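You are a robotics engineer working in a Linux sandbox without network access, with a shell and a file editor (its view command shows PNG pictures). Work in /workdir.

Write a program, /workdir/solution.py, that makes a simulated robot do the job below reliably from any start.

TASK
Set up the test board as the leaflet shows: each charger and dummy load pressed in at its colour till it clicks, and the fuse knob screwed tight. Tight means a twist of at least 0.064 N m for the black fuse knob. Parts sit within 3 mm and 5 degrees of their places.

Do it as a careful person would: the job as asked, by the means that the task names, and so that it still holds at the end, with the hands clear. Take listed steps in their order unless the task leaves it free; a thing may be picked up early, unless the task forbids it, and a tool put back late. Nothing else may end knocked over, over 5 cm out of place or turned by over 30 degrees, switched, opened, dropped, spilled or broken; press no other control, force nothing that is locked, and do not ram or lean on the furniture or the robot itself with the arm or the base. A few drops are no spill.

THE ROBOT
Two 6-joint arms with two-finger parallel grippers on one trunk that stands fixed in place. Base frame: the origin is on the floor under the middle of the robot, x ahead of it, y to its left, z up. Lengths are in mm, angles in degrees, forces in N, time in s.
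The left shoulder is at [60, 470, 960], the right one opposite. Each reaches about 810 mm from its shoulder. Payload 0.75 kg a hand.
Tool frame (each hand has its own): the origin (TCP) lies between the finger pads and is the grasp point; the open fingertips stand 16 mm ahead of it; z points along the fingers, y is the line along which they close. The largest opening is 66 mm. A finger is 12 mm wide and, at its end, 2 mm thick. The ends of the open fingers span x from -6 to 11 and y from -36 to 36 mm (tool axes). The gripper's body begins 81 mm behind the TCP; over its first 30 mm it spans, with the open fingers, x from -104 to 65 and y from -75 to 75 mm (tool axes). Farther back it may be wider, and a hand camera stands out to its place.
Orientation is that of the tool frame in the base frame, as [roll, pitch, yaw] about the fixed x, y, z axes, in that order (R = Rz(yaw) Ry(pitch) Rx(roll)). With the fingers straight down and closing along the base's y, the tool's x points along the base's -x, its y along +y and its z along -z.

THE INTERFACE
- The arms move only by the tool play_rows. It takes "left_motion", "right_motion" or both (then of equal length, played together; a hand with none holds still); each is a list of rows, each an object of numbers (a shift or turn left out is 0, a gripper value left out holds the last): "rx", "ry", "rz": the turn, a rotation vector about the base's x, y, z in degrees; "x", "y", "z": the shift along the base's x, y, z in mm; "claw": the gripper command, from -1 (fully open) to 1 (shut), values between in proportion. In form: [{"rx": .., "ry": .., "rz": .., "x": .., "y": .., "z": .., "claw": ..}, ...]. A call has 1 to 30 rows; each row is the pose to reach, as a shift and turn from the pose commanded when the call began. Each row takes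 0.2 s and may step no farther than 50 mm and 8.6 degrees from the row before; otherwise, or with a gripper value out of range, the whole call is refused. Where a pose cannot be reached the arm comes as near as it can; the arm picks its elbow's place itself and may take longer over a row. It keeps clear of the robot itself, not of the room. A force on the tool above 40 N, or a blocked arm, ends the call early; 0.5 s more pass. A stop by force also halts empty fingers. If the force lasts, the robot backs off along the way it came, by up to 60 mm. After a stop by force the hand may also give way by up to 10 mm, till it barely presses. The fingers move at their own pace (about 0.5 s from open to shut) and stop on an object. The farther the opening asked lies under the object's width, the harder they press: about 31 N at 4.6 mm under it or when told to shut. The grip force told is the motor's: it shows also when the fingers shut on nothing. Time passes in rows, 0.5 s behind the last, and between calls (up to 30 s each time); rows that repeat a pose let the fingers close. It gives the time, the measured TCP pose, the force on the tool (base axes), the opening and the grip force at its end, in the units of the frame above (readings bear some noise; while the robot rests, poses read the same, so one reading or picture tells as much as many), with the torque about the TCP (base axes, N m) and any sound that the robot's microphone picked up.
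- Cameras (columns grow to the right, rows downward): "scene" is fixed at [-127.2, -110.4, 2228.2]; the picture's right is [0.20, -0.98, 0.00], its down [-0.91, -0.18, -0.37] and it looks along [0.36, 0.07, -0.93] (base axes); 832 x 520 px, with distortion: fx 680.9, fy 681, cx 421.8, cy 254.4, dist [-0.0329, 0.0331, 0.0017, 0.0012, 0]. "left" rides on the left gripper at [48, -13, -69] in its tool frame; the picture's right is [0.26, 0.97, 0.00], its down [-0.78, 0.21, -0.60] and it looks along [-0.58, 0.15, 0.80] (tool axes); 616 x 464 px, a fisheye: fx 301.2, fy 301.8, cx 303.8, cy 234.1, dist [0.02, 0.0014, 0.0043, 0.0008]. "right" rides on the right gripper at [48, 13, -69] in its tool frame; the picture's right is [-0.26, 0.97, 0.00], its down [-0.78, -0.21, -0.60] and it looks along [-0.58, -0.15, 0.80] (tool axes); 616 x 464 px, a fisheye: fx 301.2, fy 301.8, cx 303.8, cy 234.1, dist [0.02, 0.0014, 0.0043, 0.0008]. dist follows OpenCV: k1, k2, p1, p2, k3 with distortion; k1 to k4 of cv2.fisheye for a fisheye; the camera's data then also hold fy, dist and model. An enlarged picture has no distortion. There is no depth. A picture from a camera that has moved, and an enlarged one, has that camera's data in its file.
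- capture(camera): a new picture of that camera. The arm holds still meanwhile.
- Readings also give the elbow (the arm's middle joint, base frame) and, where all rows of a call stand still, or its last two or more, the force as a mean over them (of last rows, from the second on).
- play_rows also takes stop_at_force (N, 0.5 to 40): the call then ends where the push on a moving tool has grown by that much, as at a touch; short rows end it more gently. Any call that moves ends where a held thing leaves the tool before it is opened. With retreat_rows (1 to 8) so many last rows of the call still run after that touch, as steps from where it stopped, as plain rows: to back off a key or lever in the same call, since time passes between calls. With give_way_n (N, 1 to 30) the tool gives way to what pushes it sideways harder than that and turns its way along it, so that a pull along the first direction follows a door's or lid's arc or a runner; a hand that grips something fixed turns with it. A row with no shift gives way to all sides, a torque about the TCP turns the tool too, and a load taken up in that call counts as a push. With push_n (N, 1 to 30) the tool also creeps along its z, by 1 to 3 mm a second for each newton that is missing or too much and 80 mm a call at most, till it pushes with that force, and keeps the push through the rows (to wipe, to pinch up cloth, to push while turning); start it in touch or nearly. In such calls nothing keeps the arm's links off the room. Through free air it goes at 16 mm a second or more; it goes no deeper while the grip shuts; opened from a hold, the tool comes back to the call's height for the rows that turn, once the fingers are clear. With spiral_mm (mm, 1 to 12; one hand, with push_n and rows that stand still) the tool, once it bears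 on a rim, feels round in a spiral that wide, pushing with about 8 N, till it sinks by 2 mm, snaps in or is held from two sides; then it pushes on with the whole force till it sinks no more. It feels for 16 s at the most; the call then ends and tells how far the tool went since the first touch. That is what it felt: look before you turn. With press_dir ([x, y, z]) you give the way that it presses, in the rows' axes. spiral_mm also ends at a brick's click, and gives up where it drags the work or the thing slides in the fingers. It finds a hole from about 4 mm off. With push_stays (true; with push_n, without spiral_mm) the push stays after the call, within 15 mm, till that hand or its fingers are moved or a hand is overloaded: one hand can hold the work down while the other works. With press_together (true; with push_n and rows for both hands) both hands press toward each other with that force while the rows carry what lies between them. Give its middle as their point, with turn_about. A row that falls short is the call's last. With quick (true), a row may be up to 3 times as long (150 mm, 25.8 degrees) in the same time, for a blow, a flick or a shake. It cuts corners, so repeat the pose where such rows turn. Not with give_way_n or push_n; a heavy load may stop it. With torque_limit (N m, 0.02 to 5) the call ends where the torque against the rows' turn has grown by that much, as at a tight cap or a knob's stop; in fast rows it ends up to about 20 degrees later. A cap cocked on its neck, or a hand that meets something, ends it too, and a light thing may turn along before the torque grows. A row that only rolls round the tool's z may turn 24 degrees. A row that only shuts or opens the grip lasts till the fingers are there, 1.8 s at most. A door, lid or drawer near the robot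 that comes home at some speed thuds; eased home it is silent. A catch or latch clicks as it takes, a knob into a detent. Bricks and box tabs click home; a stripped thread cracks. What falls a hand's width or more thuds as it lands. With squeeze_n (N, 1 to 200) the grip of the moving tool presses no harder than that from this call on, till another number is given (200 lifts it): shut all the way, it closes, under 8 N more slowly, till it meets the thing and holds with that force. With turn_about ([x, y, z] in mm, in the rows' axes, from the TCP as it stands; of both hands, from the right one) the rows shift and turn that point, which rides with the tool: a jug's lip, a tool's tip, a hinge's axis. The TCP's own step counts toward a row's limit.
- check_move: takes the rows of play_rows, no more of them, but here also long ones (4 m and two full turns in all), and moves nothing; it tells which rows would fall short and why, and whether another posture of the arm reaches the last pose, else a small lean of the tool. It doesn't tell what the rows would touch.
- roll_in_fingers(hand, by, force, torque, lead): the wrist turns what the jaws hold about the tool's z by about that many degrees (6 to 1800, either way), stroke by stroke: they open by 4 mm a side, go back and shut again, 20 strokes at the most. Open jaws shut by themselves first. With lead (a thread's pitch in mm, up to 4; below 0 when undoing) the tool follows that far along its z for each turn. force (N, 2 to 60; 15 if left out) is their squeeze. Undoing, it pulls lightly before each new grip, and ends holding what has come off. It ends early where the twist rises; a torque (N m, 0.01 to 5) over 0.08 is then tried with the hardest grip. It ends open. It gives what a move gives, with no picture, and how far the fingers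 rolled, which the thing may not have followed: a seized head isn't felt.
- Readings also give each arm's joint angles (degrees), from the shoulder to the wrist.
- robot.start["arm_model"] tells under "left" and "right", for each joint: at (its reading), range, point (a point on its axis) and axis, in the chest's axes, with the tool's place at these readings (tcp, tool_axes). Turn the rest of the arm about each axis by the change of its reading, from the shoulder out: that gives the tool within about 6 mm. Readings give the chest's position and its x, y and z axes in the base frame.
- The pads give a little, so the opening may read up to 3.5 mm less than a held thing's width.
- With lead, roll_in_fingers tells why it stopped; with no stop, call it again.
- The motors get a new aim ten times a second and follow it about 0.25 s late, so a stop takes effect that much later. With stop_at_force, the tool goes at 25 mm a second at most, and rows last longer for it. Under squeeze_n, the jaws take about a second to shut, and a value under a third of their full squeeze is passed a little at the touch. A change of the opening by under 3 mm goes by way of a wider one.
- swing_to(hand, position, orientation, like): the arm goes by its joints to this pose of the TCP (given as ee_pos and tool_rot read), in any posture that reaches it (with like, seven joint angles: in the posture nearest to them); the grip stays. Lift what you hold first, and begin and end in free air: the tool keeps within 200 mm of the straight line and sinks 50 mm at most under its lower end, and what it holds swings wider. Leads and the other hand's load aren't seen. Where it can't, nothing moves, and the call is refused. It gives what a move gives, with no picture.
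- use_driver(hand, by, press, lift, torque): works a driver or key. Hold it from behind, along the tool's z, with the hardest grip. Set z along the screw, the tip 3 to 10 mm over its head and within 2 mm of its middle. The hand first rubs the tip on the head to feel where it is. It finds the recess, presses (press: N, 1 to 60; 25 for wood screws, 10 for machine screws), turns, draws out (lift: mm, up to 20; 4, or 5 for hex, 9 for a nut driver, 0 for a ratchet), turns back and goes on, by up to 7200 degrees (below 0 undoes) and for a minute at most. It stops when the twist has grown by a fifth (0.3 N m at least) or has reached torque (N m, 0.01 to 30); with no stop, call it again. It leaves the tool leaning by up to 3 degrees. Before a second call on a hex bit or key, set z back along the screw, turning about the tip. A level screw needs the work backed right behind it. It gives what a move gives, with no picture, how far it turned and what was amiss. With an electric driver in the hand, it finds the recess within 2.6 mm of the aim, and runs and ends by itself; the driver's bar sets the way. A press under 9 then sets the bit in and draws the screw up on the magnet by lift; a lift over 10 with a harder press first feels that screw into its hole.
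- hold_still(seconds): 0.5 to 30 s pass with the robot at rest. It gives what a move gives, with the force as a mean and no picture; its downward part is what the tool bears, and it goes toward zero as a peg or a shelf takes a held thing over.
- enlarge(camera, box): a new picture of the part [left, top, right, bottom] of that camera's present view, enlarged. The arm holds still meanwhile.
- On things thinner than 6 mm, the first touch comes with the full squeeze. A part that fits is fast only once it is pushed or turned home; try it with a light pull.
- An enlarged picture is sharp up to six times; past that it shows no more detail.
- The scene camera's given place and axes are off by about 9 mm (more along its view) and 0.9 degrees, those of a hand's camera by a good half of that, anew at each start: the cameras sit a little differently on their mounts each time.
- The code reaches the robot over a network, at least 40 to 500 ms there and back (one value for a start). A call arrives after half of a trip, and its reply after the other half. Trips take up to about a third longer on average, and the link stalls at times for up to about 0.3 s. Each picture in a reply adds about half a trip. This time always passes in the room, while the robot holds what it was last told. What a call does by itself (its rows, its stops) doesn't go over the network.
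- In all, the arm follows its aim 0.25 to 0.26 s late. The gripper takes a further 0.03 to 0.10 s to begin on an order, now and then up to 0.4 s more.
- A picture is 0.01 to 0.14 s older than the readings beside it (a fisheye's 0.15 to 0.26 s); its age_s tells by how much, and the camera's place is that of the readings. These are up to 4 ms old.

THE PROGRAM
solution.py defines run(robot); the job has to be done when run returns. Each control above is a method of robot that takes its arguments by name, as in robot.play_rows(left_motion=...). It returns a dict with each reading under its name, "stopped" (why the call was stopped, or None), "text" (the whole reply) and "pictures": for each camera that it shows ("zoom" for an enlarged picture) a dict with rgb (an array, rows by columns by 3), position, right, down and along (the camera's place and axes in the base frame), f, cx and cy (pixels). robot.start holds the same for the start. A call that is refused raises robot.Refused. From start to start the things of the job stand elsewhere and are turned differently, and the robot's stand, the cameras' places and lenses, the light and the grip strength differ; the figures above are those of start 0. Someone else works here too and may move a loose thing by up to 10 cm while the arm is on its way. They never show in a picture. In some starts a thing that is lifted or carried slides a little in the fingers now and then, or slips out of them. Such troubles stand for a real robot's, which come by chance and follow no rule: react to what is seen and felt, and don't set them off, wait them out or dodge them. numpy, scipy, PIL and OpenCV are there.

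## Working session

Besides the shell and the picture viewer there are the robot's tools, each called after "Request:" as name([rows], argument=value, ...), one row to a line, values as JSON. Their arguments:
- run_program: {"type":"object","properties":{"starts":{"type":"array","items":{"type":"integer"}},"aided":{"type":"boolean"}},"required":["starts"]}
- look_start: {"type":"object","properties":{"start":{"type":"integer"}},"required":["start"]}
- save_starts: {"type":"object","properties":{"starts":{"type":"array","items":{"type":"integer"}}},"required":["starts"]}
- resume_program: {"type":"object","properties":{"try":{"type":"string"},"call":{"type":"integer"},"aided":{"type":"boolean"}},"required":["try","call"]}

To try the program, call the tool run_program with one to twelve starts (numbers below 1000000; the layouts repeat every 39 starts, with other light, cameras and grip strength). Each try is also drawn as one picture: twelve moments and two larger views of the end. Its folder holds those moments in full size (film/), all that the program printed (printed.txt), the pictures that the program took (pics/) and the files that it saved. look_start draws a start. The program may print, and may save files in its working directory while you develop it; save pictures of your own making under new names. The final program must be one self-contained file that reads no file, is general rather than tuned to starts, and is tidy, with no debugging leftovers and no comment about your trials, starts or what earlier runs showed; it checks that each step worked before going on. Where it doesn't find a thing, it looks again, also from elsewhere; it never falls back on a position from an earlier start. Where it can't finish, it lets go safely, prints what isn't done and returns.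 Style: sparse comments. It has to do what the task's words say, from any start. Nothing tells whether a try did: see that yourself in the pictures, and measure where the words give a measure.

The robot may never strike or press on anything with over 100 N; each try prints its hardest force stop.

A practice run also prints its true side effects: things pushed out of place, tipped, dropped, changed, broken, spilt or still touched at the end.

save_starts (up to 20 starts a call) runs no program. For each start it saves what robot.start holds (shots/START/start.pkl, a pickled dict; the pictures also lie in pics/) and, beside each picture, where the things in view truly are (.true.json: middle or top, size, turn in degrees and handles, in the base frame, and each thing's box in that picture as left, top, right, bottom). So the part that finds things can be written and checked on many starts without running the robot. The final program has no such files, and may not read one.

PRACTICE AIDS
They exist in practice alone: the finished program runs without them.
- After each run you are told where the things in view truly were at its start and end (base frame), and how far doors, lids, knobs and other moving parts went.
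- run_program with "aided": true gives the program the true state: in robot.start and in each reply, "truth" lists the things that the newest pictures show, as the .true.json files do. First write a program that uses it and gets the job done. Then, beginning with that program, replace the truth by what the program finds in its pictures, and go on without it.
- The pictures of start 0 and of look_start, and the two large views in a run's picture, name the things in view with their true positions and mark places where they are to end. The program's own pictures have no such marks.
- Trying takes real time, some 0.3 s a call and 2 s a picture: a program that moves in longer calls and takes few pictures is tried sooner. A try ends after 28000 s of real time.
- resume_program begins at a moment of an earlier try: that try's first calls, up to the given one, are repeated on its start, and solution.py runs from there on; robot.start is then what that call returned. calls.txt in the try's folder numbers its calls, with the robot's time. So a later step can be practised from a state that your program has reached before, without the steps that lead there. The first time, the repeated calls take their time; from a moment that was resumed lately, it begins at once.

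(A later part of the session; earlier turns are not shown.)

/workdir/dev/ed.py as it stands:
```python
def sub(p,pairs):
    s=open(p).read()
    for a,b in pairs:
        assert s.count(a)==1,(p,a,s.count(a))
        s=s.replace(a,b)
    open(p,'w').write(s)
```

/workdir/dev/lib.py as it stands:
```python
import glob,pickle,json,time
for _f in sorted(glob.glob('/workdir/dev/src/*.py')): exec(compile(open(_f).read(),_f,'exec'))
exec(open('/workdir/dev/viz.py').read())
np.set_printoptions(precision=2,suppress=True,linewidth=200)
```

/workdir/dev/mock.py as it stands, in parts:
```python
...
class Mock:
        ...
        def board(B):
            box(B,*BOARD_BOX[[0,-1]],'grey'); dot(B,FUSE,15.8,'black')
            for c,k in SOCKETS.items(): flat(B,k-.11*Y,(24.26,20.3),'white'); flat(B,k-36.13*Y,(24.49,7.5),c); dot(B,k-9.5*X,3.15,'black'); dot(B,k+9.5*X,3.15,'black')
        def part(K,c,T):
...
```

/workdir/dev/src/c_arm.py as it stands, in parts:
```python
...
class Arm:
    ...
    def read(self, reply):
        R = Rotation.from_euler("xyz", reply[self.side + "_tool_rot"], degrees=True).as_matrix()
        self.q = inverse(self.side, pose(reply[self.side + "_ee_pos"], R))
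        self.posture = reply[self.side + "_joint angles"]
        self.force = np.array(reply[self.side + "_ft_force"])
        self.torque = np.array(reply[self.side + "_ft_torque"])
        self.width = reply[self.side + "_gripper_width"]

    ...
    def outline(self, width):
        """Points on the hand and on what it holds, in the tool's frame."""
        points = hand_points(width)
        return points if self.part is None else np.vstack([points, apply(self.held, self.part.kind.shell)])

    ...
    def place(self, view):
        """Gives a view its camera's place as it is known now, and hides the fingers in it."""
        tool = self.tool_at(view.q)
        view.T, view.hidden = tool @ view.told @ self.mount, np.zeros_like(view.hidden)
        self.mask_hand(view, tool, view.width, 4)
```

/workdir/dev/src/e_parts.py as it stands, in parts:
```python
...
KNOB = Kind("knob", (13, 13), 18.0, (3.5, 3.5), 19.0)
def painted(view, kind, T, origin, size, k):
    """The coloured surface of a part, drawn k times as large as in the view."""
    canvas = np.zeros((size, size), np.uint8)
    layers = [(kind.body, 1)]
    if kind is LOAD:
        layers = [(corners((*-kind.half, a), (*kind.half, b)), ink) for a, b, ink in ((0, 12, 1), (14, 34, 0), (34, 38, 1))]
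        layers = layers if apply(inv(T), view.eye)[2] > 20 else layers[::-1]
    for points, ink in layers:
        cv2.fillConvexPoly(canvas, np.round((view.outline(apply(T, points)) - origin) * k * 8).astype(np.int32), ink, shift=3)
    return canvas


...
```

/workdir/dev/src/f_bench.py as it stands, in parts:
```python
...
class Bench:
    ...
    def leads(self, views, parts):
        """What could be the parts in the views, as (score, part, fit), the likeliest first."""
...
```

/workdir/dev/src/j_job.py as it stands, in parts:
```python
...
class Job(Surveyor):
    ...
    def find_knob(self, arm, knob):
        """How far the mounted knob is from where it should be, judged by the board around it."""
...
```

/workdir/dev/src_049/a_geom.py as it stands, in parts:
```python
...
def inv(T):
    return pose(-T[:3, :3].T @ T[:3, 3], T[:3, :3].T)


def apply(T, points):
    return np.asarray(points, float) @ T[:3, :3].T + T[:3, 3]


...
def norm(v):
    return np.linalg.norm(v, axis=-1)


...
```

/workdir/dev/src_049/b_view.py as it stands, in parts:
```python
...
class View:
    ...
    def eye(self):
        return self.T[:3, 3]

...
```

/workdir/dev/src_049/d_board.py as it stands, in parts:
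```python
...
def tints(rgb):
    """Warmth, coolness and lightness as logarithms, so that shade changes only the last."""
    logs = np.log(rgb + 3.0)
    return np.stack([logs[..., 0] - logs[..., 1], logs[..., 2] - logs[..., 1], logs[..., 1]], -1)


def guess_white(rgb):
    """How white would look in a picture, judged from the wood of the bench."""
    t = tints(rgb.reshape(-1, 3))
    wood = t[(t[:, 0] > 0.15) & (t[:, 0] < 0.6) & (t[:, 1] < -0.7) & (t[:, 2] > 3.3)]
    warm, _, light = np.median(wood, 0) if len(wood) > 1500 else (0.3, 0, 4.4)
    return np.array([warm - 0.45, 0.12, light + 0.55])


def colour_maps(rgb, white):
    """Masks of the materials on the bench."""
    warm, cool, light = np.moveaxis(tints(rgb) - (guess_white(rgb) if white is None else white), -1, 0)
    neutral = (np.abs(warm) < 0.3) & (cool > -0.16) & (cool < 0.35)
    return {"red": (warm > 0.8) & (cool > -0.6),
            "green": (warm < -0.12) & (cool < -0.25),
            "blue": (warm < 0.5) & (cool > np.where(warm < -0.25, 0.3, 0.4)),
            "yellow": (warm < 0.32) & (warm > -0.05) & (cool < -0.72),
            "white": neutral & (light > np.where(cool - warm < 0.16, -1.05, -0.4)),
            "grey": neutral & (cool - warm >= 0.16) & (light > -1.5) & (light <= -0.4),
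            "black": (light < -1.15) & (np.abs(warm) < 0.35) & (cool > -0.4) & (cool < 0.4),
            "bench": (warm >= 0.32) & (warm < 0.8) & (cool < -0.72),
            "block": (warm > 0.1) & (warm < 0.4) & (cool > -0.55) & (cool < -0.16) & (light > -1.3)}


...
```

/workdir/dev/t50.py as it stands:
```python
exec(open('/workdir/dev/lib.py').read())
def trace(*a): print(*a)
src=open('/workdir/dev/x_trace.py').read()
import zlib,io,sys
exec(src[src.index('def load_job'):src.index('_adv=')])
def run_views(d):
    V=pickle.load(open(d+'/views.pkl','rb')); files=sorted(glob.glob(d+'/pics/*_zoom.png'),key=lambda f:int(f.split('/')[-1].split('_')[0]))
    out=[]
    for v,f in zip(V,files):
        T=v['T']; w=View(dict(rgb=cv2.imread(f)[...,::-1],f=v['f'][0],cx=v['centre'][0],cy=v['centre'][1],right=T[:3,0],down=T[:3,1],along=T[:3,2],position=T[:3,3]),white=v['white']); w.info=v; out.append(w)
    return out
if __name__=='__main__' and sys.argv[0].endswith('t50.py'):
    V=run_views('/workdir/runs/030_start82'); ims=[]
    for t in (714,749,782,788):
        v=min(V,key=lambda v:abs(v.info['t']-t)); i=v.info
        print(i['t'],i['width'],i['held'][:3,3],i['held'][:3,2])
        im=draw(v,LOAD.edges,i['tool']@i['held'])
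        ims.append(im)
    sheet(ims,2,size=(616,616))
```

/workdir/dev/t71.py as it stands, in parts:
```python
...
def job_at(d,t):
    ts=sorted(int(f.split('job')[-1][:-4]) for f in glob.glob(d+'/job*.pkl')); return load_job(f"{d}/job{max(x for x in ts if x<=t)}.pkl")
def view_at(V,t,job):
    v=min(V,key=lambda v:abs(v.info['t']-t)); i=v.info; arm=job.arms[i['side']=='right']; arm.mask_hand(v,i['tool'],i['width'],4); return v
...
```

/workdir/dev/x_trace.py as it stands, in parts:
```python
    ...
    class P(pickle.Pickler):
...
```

View /workdir/v/a.png

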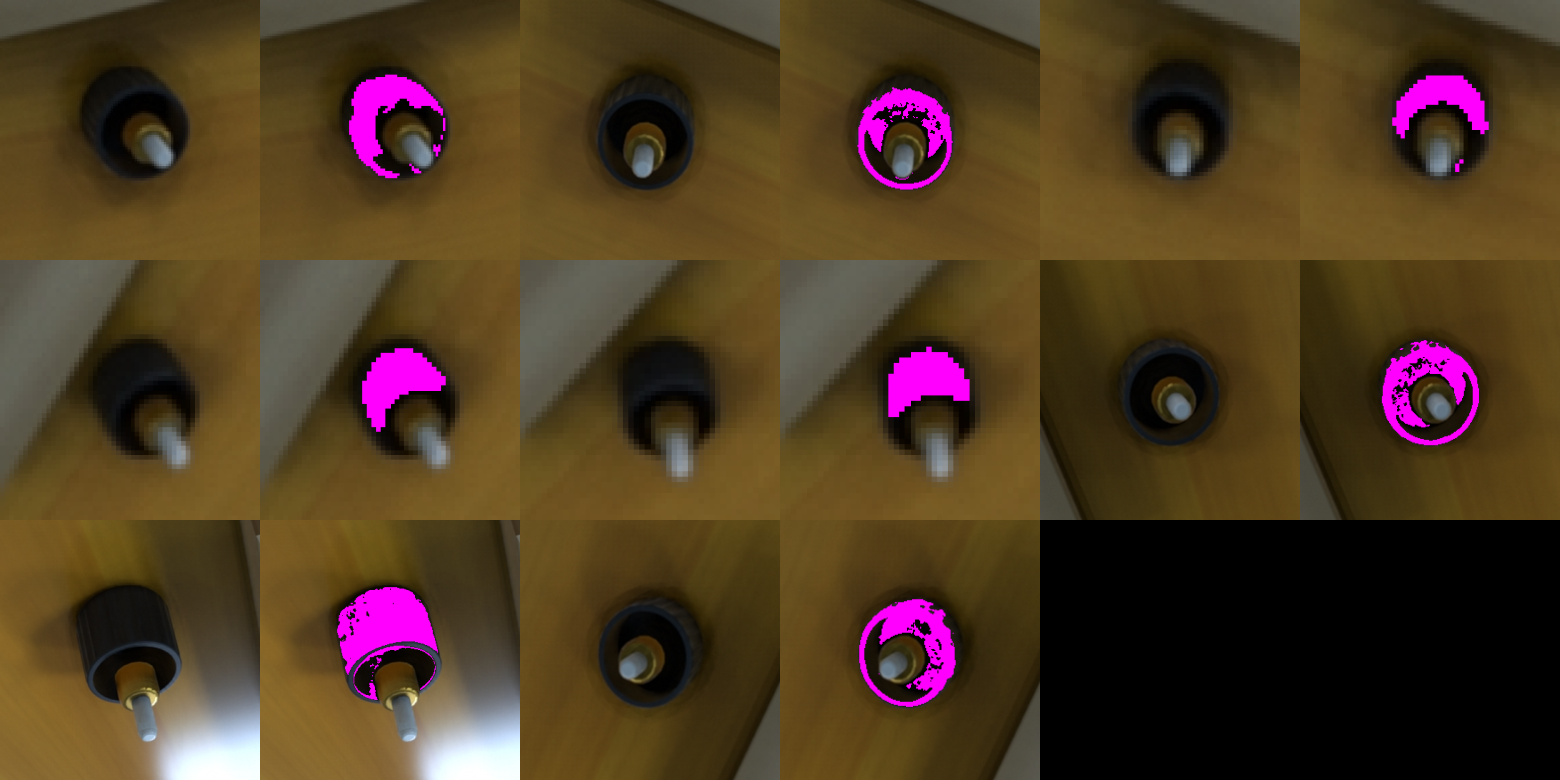

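```bash
cd /workdir/dev; cat > t116.py <<'EOF'
exec(open('/workdir/dev/t71.py').read().split("if sys.argv[0]")[0])
from multiprocessing import Pool
cm0=colour_maps; p0=painted
def cm1(rgb,white):
    m=cm0(rgb,white); warm,cool,light=np.moveaxis(tints(rgb)-(guess_white(rgb) if white is None else white),-1,0)
    dark=np.clip(-1.3-light,0,0.4)
    m['black']=(light<-1.15)&(np.abs(warm)<0.35+dark/2)&(cool>-0.4-dark)&(cool<0.4); return m
def p1(view,kind,T,origin,size,k):
    c=p0(view,kind,T,origin,size,k)
    if kind is KNOB and apply(inv(T),view.eye)[2]<0:
        cv2.fillConvexPoly(c,np.round((view.outline(apply(T,kind.stem_box))-origin)*k*8).astype(np.int32),0,shift=3)
    return c
def one(a):
    global colour_maps,painted
    d,ts,tj=a; V=run_views(d); job=job_at(d,tj); b=job.bench; part=b.parts[10]; out=[]
    for cm,p in ((cm0,p0),(cm1,p0),(cm1,p1)):
        colour_maps,painted=cm,p; row=[]
        for w in [w for w in V if ts[0]<=w.info['t']<=ts[1]][:40 if ts[0] else 4]:
            v=view_at(V,w.info['t'],job); arm=job.arms[w.info['side']=='right']
            if not ts[0]: v.q,v.width,v.told=w.info['q'],w.info['width'],w.info['told']; arm.place(v); v.white=arm.white
            v.masks=None
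            for s,_,f in b.leads([v],[part]):
                row.append('%s%.2f'%('' if norm((f.T-part.T)[:2,3])<30 else 'X',s))
        out.append(' '.join(row))
    return d[-3:],part.T[2,2].round(1),out
A=[(d,(0,200),min(int(f.split('job')[-1][:-4]) for f in glob.glob(d+'/job*.pkl'))) for d in sorted(glob.glob('/workdir/runs/04[89]*'))]+[('/workdir/runs/049_start291',(630,790),768)]
with Pool(6) as P:
    for n,z,o in P.map(one,A): print(n,z,*o,sep='  |  ')
EOF
python3 t116.py
```

```text
242  |  0.0  |  1.22 1.29 1.28  |  1.25 X1.01 1.30 1.45  |  1.26 X1.01 1.32 1.45
260  |  -0.0  |  1.38 1.01  |  1.41 1.20  |  1.34 1.11
263  |  1.0  |  1.83  |  1.83  |  1.83
268  |  1.0  |  1.85 1.90  |  1.85 1.90  |  1.85 1.90
270  |  -0.0  |  1.31 1.29  |  1.30 1.33  |  1.30 1.33
271  |  -0.0  |  0.50 1.27 1.27  |  0.51 1.31 1.29  |  0.51 1.34 1.29
272  |  -0.0  |  1.16 0.76  |  1.24 0.93  |  1.46 0.92
273  |  1.0  |  1.75 1.94 1.92  |  1.75 1.94 1.92  |  1.75 X0.19 1.94 1.92
277  |  0.0  |  X0.24 1.33 1.27  |  X0.25 1.37 1.29  |  X0.25 1.37 1.26
281  |  -0.0  |  1.31 1.27 1.30  |  1.52 1.35 1.55  |  1.59 1.35 1.58
291  |  -0.0  |  1.29  |  1.27  |  1.27
294  |  0.0  |  1.14  |  X0.74 1.24  |  X0.73 1.52
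299  |  -0.0  |  1.37  |  1.41  |  1.42
302  |  1.0  |  1.93 1.93  |  1.93 1.93  |  1.93 1.93
307  |  1.0  |  1.77 1.79  |  1.77 1.79  |  X0.24 1.77 1.79
311  |  -0.0  |  1.18  |  1.30  |  1.24
291  |  -1.0  |  0.90 1.39 X0.74 X0.79 X0.33 X0.98 X0.71 0.91 X1.01 X0.77 X0.10 X0.77 X0.54 X0.91 X0.82 0.77 1.53 1.17 0.88 X0.72 1.44 1.34  |  1.05 1.79 0.97 0.93 0.96 X0.72 1.05 X0.77 X0.31 X0.73 1.03 X1.01 X0.77 X0.10 X0.77 X0.55 0.95 X0.91 X0.82 0.96 1.78 1.29 1.07 X0.74 1.81 1.43  |  1.52 1.58 1.29 0.91 1.35 X0.72 1.41 X0.72 X0.36 X0.73 0.99 X0.86 X0.77 X0.77 X0.55 1.39 X0.97 X0.84 1.43 1.59 1.37 1.51 X0.68 1.60 1.53
```

```bash
cd /workdir/dev; PYTHONPATH=. python3 - <<'EOF'
from ed import sub
sub('src/b_view.py',[("""(cool < 0.35)
    return {""","""(cool < 0.35)
    gloom = np.clip(-1.3 - light, 0, 0.4)
    return {"""),
('''(np.abs(warm) < 0.35) & (cool > -0.4) & (cool < 0.4),''','''(np.abs(warm) < 0.35 + gloom / 2) & (cool > -0.4 - gloom) & (cool < 0.4),''')])
sub('src/e_parts.py',[("""    layers = [(kind.body, 1)]
""","""    eye = apply(inv(T), view.eye)
    layers = [(kind.body, 1)] + [(kind.stem_box, 0)] * int(kind is KNOB and eye[2] < 0)
"""),("layers if apply(inv(T), view.eye)[2] > 20 else","layers if eye[2] > 20 else")])
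EOF
./build.sh x_trace.py; cat m_all.sh; (time ./m_all.sh $(seq 0 38)) 2>&1 | tail -50 | cut -c1-200
```

```text
2235 ../solution.py
#!/bin/bash
# m_all.sh ARGS : two mock processes
cd /workdir/dev; export OMP_NUM_THREADS=1 OPENBLAS_NUM_THREADS=1
echo "$@" | tr ' ' '\n' | xargs -P 2 -n 1 python3 m_run.py 2>&1 | sed "s/, 'The board is set up.': 1//; s/{'The board is set up.': 1}//" > /tmp/mk/all.txt; sort -n /tmp/mk/all.txt | cut -c1-330
0 BAD cpu 17 t 1050 pics 90 tows 2 grips 16  {'black knob could not be lined up': 1, 'knob was not seen in its holder': 19, 'Not done: knob is not tight': 1}
1 BAD cpu 18 t 1132 pics 93 tows 3 grips 18 {'black knob': 1} {'black knob could not be lined up': 3, 'black knob did not find its hole': 1, 'knob was not seen in its holder': 16, 'Not done: knob is n
2 BAD cpu 12 t 769 pics 84 tows 1 grips 13  {'knob was not seen in its holder': 20, 'Not done: knob is not tight': 1}
3 BAD cpu 15 t 850 pics 95 tows 1 grips 16  {'black knob did not go home': 1, 'knob was not seen in its holder': 19, 'Not done: knob is not tight': 1}
4 BAD cpu 16 t 874 pics 89 tows 3 grips 16  {'knob was not seen in its holder': 20, 'Not done: knob is not tight': 1}
5 BAD cpu 17 t 916 pics 102 tows 1 grips 16  {'black knob could not be lined up': 1, 'The black knob has left its seat.': 1, 'knob was not seen in its holder': 19, 'Not done: knob is not tight': 1}
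6 BAD cpu 14 t 741 pics 86 tows 1 grips 14 {'block': 6} {'knob was not seen in its holder': 20, 'Not done: knob is not tight': 1}
7 BAD cpu 16 t 934 pics 86 tows 2 grips 17 {'block': 6, 'table': 21} {'black knob did not go home': 2, 'black knob could not be lined up': 2, 'black knob did not find its hole': 1, 'knob was not seen 
8 BAD cpu 18 t 1156 pics 92 tows 3 grips 17  {'seat of red load was not where it should be': 1, 'black knob could not be lined up': 2, 'black knob did not go home': 1, 'knob was not seen in its holder
9 BAD cpu 12 t 792 pics 84 tows 0 grips 13  {'black knob could not be lined up': 3, 'knob was not seen in its holder': 17, 'Not done: knob is not tight': 1}
10 BAD cpu 15 t 996 pics 84 tows 1 grips 14  {'black knob could not be lined up': 3, 'knob was not seen in its holder': 17, 'Not done: knob is not tight': 1}
11 BAD cpu 15 t 982 pics 88 tows 1 grips 14  {'knob was not seen in its holder': 20, 'Not done: knob is not tight': 1}
12 BAD cpu 13 t 850 pics 84 tows 1 grips 14  {'black knob could not be lined up': 4, 'knob was not seen in its holder': 16, 'Not done: knob is not tight': 1}
13 BAD cpu 15 t 981 pics 88 tows 1 grips 14  {'knob was not seen in its holder': 20, 'Not done: knob is not tight': 1}
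14 BAD cpu 18 t 1035 pics 88 tows 2 grips 15 {'table': 3} {'black knob could not be lined up': 1, 'knob was not seen in its holder': 19, 'Not done: knob is not tight': 1}
15 BAD cpu 18 t 909 pics 92 tows 1 grips 15  {'knob was not seen in its holder': 20, 'Not done: knob is not tight': 1}
16 BAD cpu 17 t 1057 pics 90 tows 1 grips 14  {'black knob could not be lined up': 1, 'black knob keeps shifting between fingers': 2, 'knob was not seen in its holder': 17, 'Not done: knob is not tigh
17 BAD cpu 18 t 941 pics 104 tows 1 grips 17  {'black knob did not go home': 1, 'The black knob has left its seat.': 1, 'knob was not seen in its holder': 19, 'Not done: knob is not tight': 1}
18 BAD cpu 28 t 864 pics 86 tows 4 grips 16  {'black knob did not go home': 1, 'knob was not seen in its holder': 19, 'Not done: knob is not tight': 1}
19 BAD cpu 17 t 1123 pics 98 tows 1 grips 15  {'The black knob has left its seat.': 1, 'knob was not seen in its holder': 20, 'Not done: knob is not tight': 1}
20 BAD cpu 16 t 849 pics 91 tows 1 grips 15  {'knob was not seen in its holder': 20, 'Not done: knob is not tight': 1}
21 BAD cpu 15 t 866 pics 85 tows 1 grips 15  {'black knob did not go home': 4, 'black knob did not find its hole': 1, 'knob was not seen in its holder': 15, 'Not done: knob is not tight': 1}
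22 BAD cpu 117 t 597 pics 53 tows 1 grips 13  {'The black knob has left its seat.': 1, 'knob was not seen in its holder': 1, 'there is no way to mount black knob': 19, 'Not done: black knob is not mou
23 BAD cpu 23 t 795 pics 89 tows 2 grips 15  {'knob was not seen in its holder': 20, 'Not done: knob is not tight': 1}
24 BAD cpu 15 t 798 pics 90 tows 1 grips 15  {'knob was not seen in its holder': 20, 'Not done: knob is not tight': 1}
25 BAD cpu 14 t 773 pics 83 tows 0 grips 13  {'black knob could not be lined up': 3, 'knob was not seen in its holder': 17, 'Not done: knob is not tight': 1}
26 BAD cpu 17 t 926 pics 93 tows 3 grips 17  {'knob was not seen in its holder': 20, 'Not done: knob is not tight': 1}
27 BAD cpu 13 t 715 pics 84 tows 1 grips 13  {'knob was not seen in its holder': 20, 'Not done: knob is not tight': 1}
28 BAD cpu 13 t 736 pics 85 tows 1 grips 13  {'seat of red load was not where it should be': 1, 'knob was not seen in its holder': 20, 'Not done: knob is not tight': 1}
29 BAD cpu 18 t 829 pics 90 tows 3 grips 16 {'clutter': 14} {'there is no way to mount blue charger': 2, 'knob was not seen in its holder': 20, 'Not done: knob is not tight': 1}
30 BAD cpu 17 t 1031 pics 88 tows 1 grips 15  {'black knob did not go home': 1, 'black knob could not be lined up': 1, 'black knob did not find its hole': 1, 'knob was not seen in its holder': 17, 'No
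31 BAD cpu 15 t 842 pics 99 tows 1 grips 15  {'The black knob has left its seat.': 1, 'knob was not seen in its holder': 20, 'Not done: knob is not tight': 1}
32 BAD cpu 21 t 1154 pics 100 tows 2 grips 18  {'knob was not seen in its holder': 20, 'Not done: knob is not tight': 1}
33 BAD cpu 15 t 825 pics 85 tows 1 grips 14  {'black knob could not be lined up': 3, 'knob was not seen in its holder': 17, 'Not done: knob is not tight': 1}
34 BAD cpu 17 t 978 pics 87 tows 1 grips 14  {'there is no way to mount blue charger': 1, 'knob was not seen in its holder': 20, 'Not done: knob is not tight': 1}
35 BAD cpu 14 t 790 pics 87 tows 1 grips 14 {'table': 7} {'knob was not seen in its holder': 20, 'Not done: knob is not tight': 1}
36 BAD cpu 18 t 982 pics 91 tows 1 grips 15  {'knob was not seen in its holder': 20, 'Not done: knob is not tight': 1}
37 BAD cpu 14 t 788 pics 81 tows 1 grips 13  {'black knob could not be lined up': 3, 'knob was not seen in its holder': 17, 'Not done: knob is not tight': 1}
38 BAD cpu 15 t 817 pics 91 tows 1 grips 15 {'table': 8} {'black knob could not be lined up': 1, 'knob was not seen in its holder': 19, 'Not done: knob is not tight': 1}

real	6m24.516s
user	12m3.931s
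sys	0m17.302s
Traceback (most recent call last):
  File "<stdin>", line 2, in <module>
  File "/workdir/dev/ed.py", line 4, in sub
    assert s.count(a)==1,(p,a,s.count(a))
           ^^^^^^^^^^^^^
AssertionError: ('src/b_view.py', '(cool < 0.35)\n    return {', 0)
```

```bash
cd /workdir/dev; grep -n -A3 "neutral = " src/b_view.py | cat -A | cut -c1-140; grep -n "fit_edges\|fit_part\|fit_board\|shows" m_run.py m*.py | cut -c1-260 | sort -u
```

```text
mock.py:27:    fit=fit_board(v,B,True,sigma=(40,40,10,.7,.7,10))
```

```bash
cd /workdir/dev; grep -n "neutral = " src/*.py; cat m_run.py | cut -c1-260
```

```text
src/d_board.py:21:    neutral = (np.abs(warm) < 0.3) & (cool > -0.16) & (cool < 0.35)
exec(open('lib.py').read()); exec(open('mock.py').read())
import sys,traceback,os,io,contextlib
ORACLE='-r' not in sys.argv
if ORACLE: exec(open('oracle.py').read())
os.makedirs('/tmp/mk',exist_ok=True); os.chdir('/tmp/mk')
def haul(self,arm,handle,route):
    r=arm.robot; hold=inv(self.bench.board)@arm.tool; r.time+=len(route)*1.2; r.hold[arm.side]=None; n=len(r.hits)
    for p in route[1:]:
        self.bench.set_board(towed(self.bench.board,handle,p)); old=r.W['board']; new=towed(old,handle,apply(old,handle)+p-last if p is not None and 'last' in dir() else apply(old,handle)+p-route[0]); last=p
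        new=turned(new,Z*r.rng.normal()*.25,apply(new,handle)); r.W['board']=new
        for P in self.bench.mounted(): r.W['parts'][P.name][2]=new@inv(old)@r.W['parts'][P.name][2]
        arm.follow([arm.joints(self.bench.board@hold)],learn=False); r.time-=1.2
    r.quiet=0; arm.settle(self.bench.board@hold); r.hits[n:]=[h for h in r.hits[n:] if 'charger' not in h]; r.w[arm.side]=44
Job.haul=haul; Job.reseat=lambda s,a,b:None
src=open('/workdir/dev/x_trace.py').read(); R0,C0,A0,L0,K0=Arm.read,Job.recover,Job.advance,Arm.look,Arm.call
for a in [a for a in sys.argv[1:] if a[0]!='-']:
    s,*ev=a.split(':'); s=int(s); Arm.read,Job.recover,Job.advance,Arm.look,Arm.call=R0,C0,A0,L0,K0; os.makedirs(f'/tmp/mk/{s}',exist_ok=True); os.chdir(f'/tmp/mk/{s}'); os.system('rm -f *.pkl'); exec(src)
    r=Mock(s,events={int(e[1:]):dict(d='slip',s='slide')[e[0]] for e in ev}); t=time.time(); buf=io.StringIO()
    if ORACLE:
        MOCK[0]=r
        for k in SIDES: r.off[k]*=0; r.cam[k]=(r.cam[k][0],np.eye(4))
    try:
        with contextlib.redirect_stdout(buf): run(r)
    except Exception: traceback.print_exc(limit=-3)
    tr=open('trace.txt').read(); msgs=[l.replace('Trying again: ','').replace('the ','') for l in buf.getvalue().splitlines()]
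    print(a,'OK ' if len(r.snapped)==10 and r.turn>735 else 'BAD',f"cpu {time.time()-t:.0f} t {r.time:.0f} pics {r.pics} tows {tr.count('found')} grips {tr.count('gripped')}",{h:r.hits.count(h) for h in set(r.hits)} or '',{m:msgs.count(m) for m in msgs} or '',
```

```bash
cd /workdir/dev; cat oracle.py | cut -c1-240
```

```text
# perception replaced by the mock's truth plus noise
RNG=np.random.default_rng(0); MOCK=[None]
def noisy(T,p=.4,a=.3): return pose(T[:3,3]+RNG.normal(size=3)*p,rot(RNG.normal(size=3)*a)@T[:3,:3])
def mkfit(T,share=.95,n=300):
    f=Fit(T,np.arange(n)<share*n); f.sunk=T[2,2]>.99 and (abs(T[2,3]-776)<1.5 or abs(T[2,3]-795)<1.5); return f
def true_T(part): return MOCK[0].W['parts'][part.name][2]
def shown(view,part): return view.free(view.project(apply(true_T(part),part.kind.shell))).mean()
def _enlarge(s,camera,box):
    s.pics+=1; s.time+=.3; lens=s.start['pictures'][camera]; l,t,r,b=box; h=max(r-l,b-t)/2
    d=(np.array([l+r,t+b])/2-(lens['cx'],lens['cy']))/lens['f']; T=forward(camera,s.q[camera])@s.cam[camera][0]@pose(R=rot(np.degrees(np.r_[-d[1],d[0],0])))
    out=s.reply(); out['pictures']['zoom']=dict(rgb=np.zeros((616,616,3),np.uint8),f=308/np.tan(h/lens['f']),cx=307.5,cy=307.5,position=T[:3,3],right=T[:3,0],down=T[:3,1],along=T[:3,2]); return out
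Mock.enlarge=_enlarge
def _leads(self,views,parts):
    out=[]
    for p in parts:
        for v in views:
            if shown(v,p)>.8:
                f=mkfit(true_T(p)); f.T=noisy(f.T); out.append((1.8,p,f))
    return out
Bench.leads=_leads
def _refine(self,view,part):
    part.sure=shown(view,part)>.3
    if part.sure: part.sunk=mkfit(true_T(part)).sunk; part.T=noisy(true_T(part),.3)
Bench.refine=_refine
def _nb(self,view):
    self.seen[:]=True; self.ground=None; self.bare=MOCK[0].ground.copy()
    for sd in self.solids(): self.bare|=cv2.dilate(footprint(sd).astype(np.uint8),disc(2))>0
Bench.note_bare=_nb
def _fb(self,views): self.blocks=list(MOCK[0].W['blocks']); self.roll=MOCK[0].W['roll']
Bench.find_blocks=_fb; Bench.find_roll=_fb
def search_board(view,near=None,**o): return mkfit(noisy(MOCK[0].W['board'],.2,.03))
def fit_board(view,T,rough=False,**o): return mkfit(noisy(MOCK[0].W['board'],.1,.02))
def white_of(view,T): return np.zeros(3)
def calibrate(arms,sightings,place): return place
def fit_held(view,part,tool,held): return mkfit(noisy(true_T(part),.1,.1))
def fit_part(view,part,T,stem=True,**o): return mkfit(noisy(true_T(part),.1,.05),n=int(150*shown(view,part))+1)
def align(view,part,guesses,span,level=True): return [(.9*(gap(T,true_T(part))[0]<6),T) for T in guesses]
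Bench.shows=lambda self,view,part: gap(true_T(part),part.T)[0]<6
```

```bash
cd /workdir/dev; echo "def fit_edges(views,model,T,*a,**o): return mkfit(T)" >> oracle.py; PYTHONPATH=. python3 - <<'EOF'
from ed import sub
sub('src/d_board.py',[("""(cool < 0.35)
    return {""","""(cool < 0.35)
    gloom = np.clip(-1.3 - light, 0, 0.4)
    return {"""),
('''(np.abs(warm) < 0.35) & (cool > -0.4) & (cool < 0.4),''','''(np.abs(warm) < 0.35 + gloom / 2) & (cool > -0.4 - gloom) & (cool < 0.4),''')])
sub('src/e_parts.py',[("""    layers = [(kind.body, 1)]
""","""    eye = apply(inv(T), view.eye)
    layers = [(kind.body, 1)] + [(kind.stem_box, 0)] * int(kind is KNOB and eye[2] < 0)
"""),("layers if apply(inv(T), view.eye)[2] > 20 else","layers if eye[2] > 20 else")])
EOF
./build.sh x_trace.py; ./m_all.sh 0 2 4 8 9 11 13 18 21 26 2>&1 | cut -c1-200
cat > t117.py <<'EOF'
exec(open('/workdir/dev/t71.py').read().split("if sys.argv[0]")[0])
import re
trace=lambda *a:print('  ',*[np.round(x,2) if not isinstance(x,str) else x for x in a])
for d in sorted(glob.glob('/workdir/runs/049*')):
    L=open(d+'/trace.txt').read().splitlines(); V=run_views(d)
    t=[int(l.split()[0]) for l in L if re.match(r'\d+ knob ',l)][0]
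    job=job_at(d,t); b=job.bench; v=view_at(V,t,job); knob=b.parts[-1]; knob.T=b.board@knob.seat; arm=job.arms[v.info['side']=='right']; arm.look=lambda p:v
    job.find_knob(arm,knob)
EOF
python3 t117.py; df -h /workdir | tail -1
```

```text
2237 ../solution.py
0 OK  cpu 12 t 787 pics 53 tows 2 grips 16  {'black knob could not be lined up': 1}
2 OK  cpu 9 t 660 pics 45 tows 1 grips 13  
4 OK  cpu 12 t 780 pics 50 tows 3 grips 16  
8 OK  cpu 14 t 936 pics 59 tows 3 grips 17  {'seat of red load was not where it should be': 1, 'black knob could not be lined up': 2, 'black knob did not go home': 1}
9 OK  cpu 10 t 719 pics 51 tows 0 grips 13  {'black knob could not be lined up': 3}
11 OK  cpu 11 t 673 pics 49 tows 1 grips 14  
13 OK  cpu 10 t 669 pics 49 tows 1 grips 14  
18 OK  cpu 21 t 783 pics 49 tows 4 grips 16  {'black knob did not go home': 1}
21 OK  cpu 11 t 805 pics 56 tows 1 grips 15  {'black knob did not go home': 4, 'black knob did not find its hole': 1}
26 OK  cpu 12 t 833 pics 54 tows 3 grips 17  
   knob 0.78 0.99 92 [-2.74 -1.23 -0.73] [ 0.09 -0.15  4.02] right
   knob 0.83 1.0 113 [-0.7   0.43 -0.89] [-0.11  0.05  3.91] left
   knob 0.87 0.99 85 [ 0.22 -0.92 -0.14] [-0.09 -0.74  1.55] right
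   knob 0.82 1.0 100 [0.31 0.2  0.06] [ 0.39 -0.04  2.53] right
   knob 0.81 0.99 93 [ 0.15 -0.17 -0.47] [ 0.02 -0.2   3.45] right
   knob 0.84 0.99 106 [-0.88 -1.24 -0.21] [ 0.32 -0.13  2.69] left
   knob 0.82 1.0 102 [ 1.01 -0.81 -0.87] [0.25 0.03 2.77] left
   knob 0.82 1.0 112 [-0.02 -0.16 -0.42] [ 0.23 -0.13  2.88] left
/dev/vda        252G  3.0G   79G   4% /
```

```bash
cd /workdir; cp -r dev/src dev/src_050; python3 - <<'EOF'
import glob,re,collections
c=collections.defaultdict(list)
for d in sorted(glob.glob('runs/0*_start*')):
    m=re.match(r'runs/(\d+)_start(\d+)',d)
    if int(m[1])>=37: c[int(m[2])%39].append(int(m[1]))
print({k:c[k] for k in range(39)})
EOF
```

```text
{0: [37, 48], 1: [37, 39], 2: [37, 39], 3: [37, 38, 39], 4: [47, 49], 5: [37], 6: [37], 7: [], 8: [47, 48, 49], 9: [40], 10: [40, 42, 43], 11: [40, 46], 12: [40, 41, 44], 13: [40], 14: [40, 46], 15: [40, 47], 16: [40, 47], 17: [40], 18: [40, 49], 19: [40], 20: [], 21: [40, 47, 49], 22: [45], 23: [45], 24: [45], 25: [], 26: [47, 48, 49], 27: [45], 28: [45], 29: [47, 48, 49], 30: [45], 31: [46], 32: [46], 33: [46], 34: [47, 48, 49], 35: [46], 36: [46, 48], 37: [46, 48], 38: [48, 49]}
```

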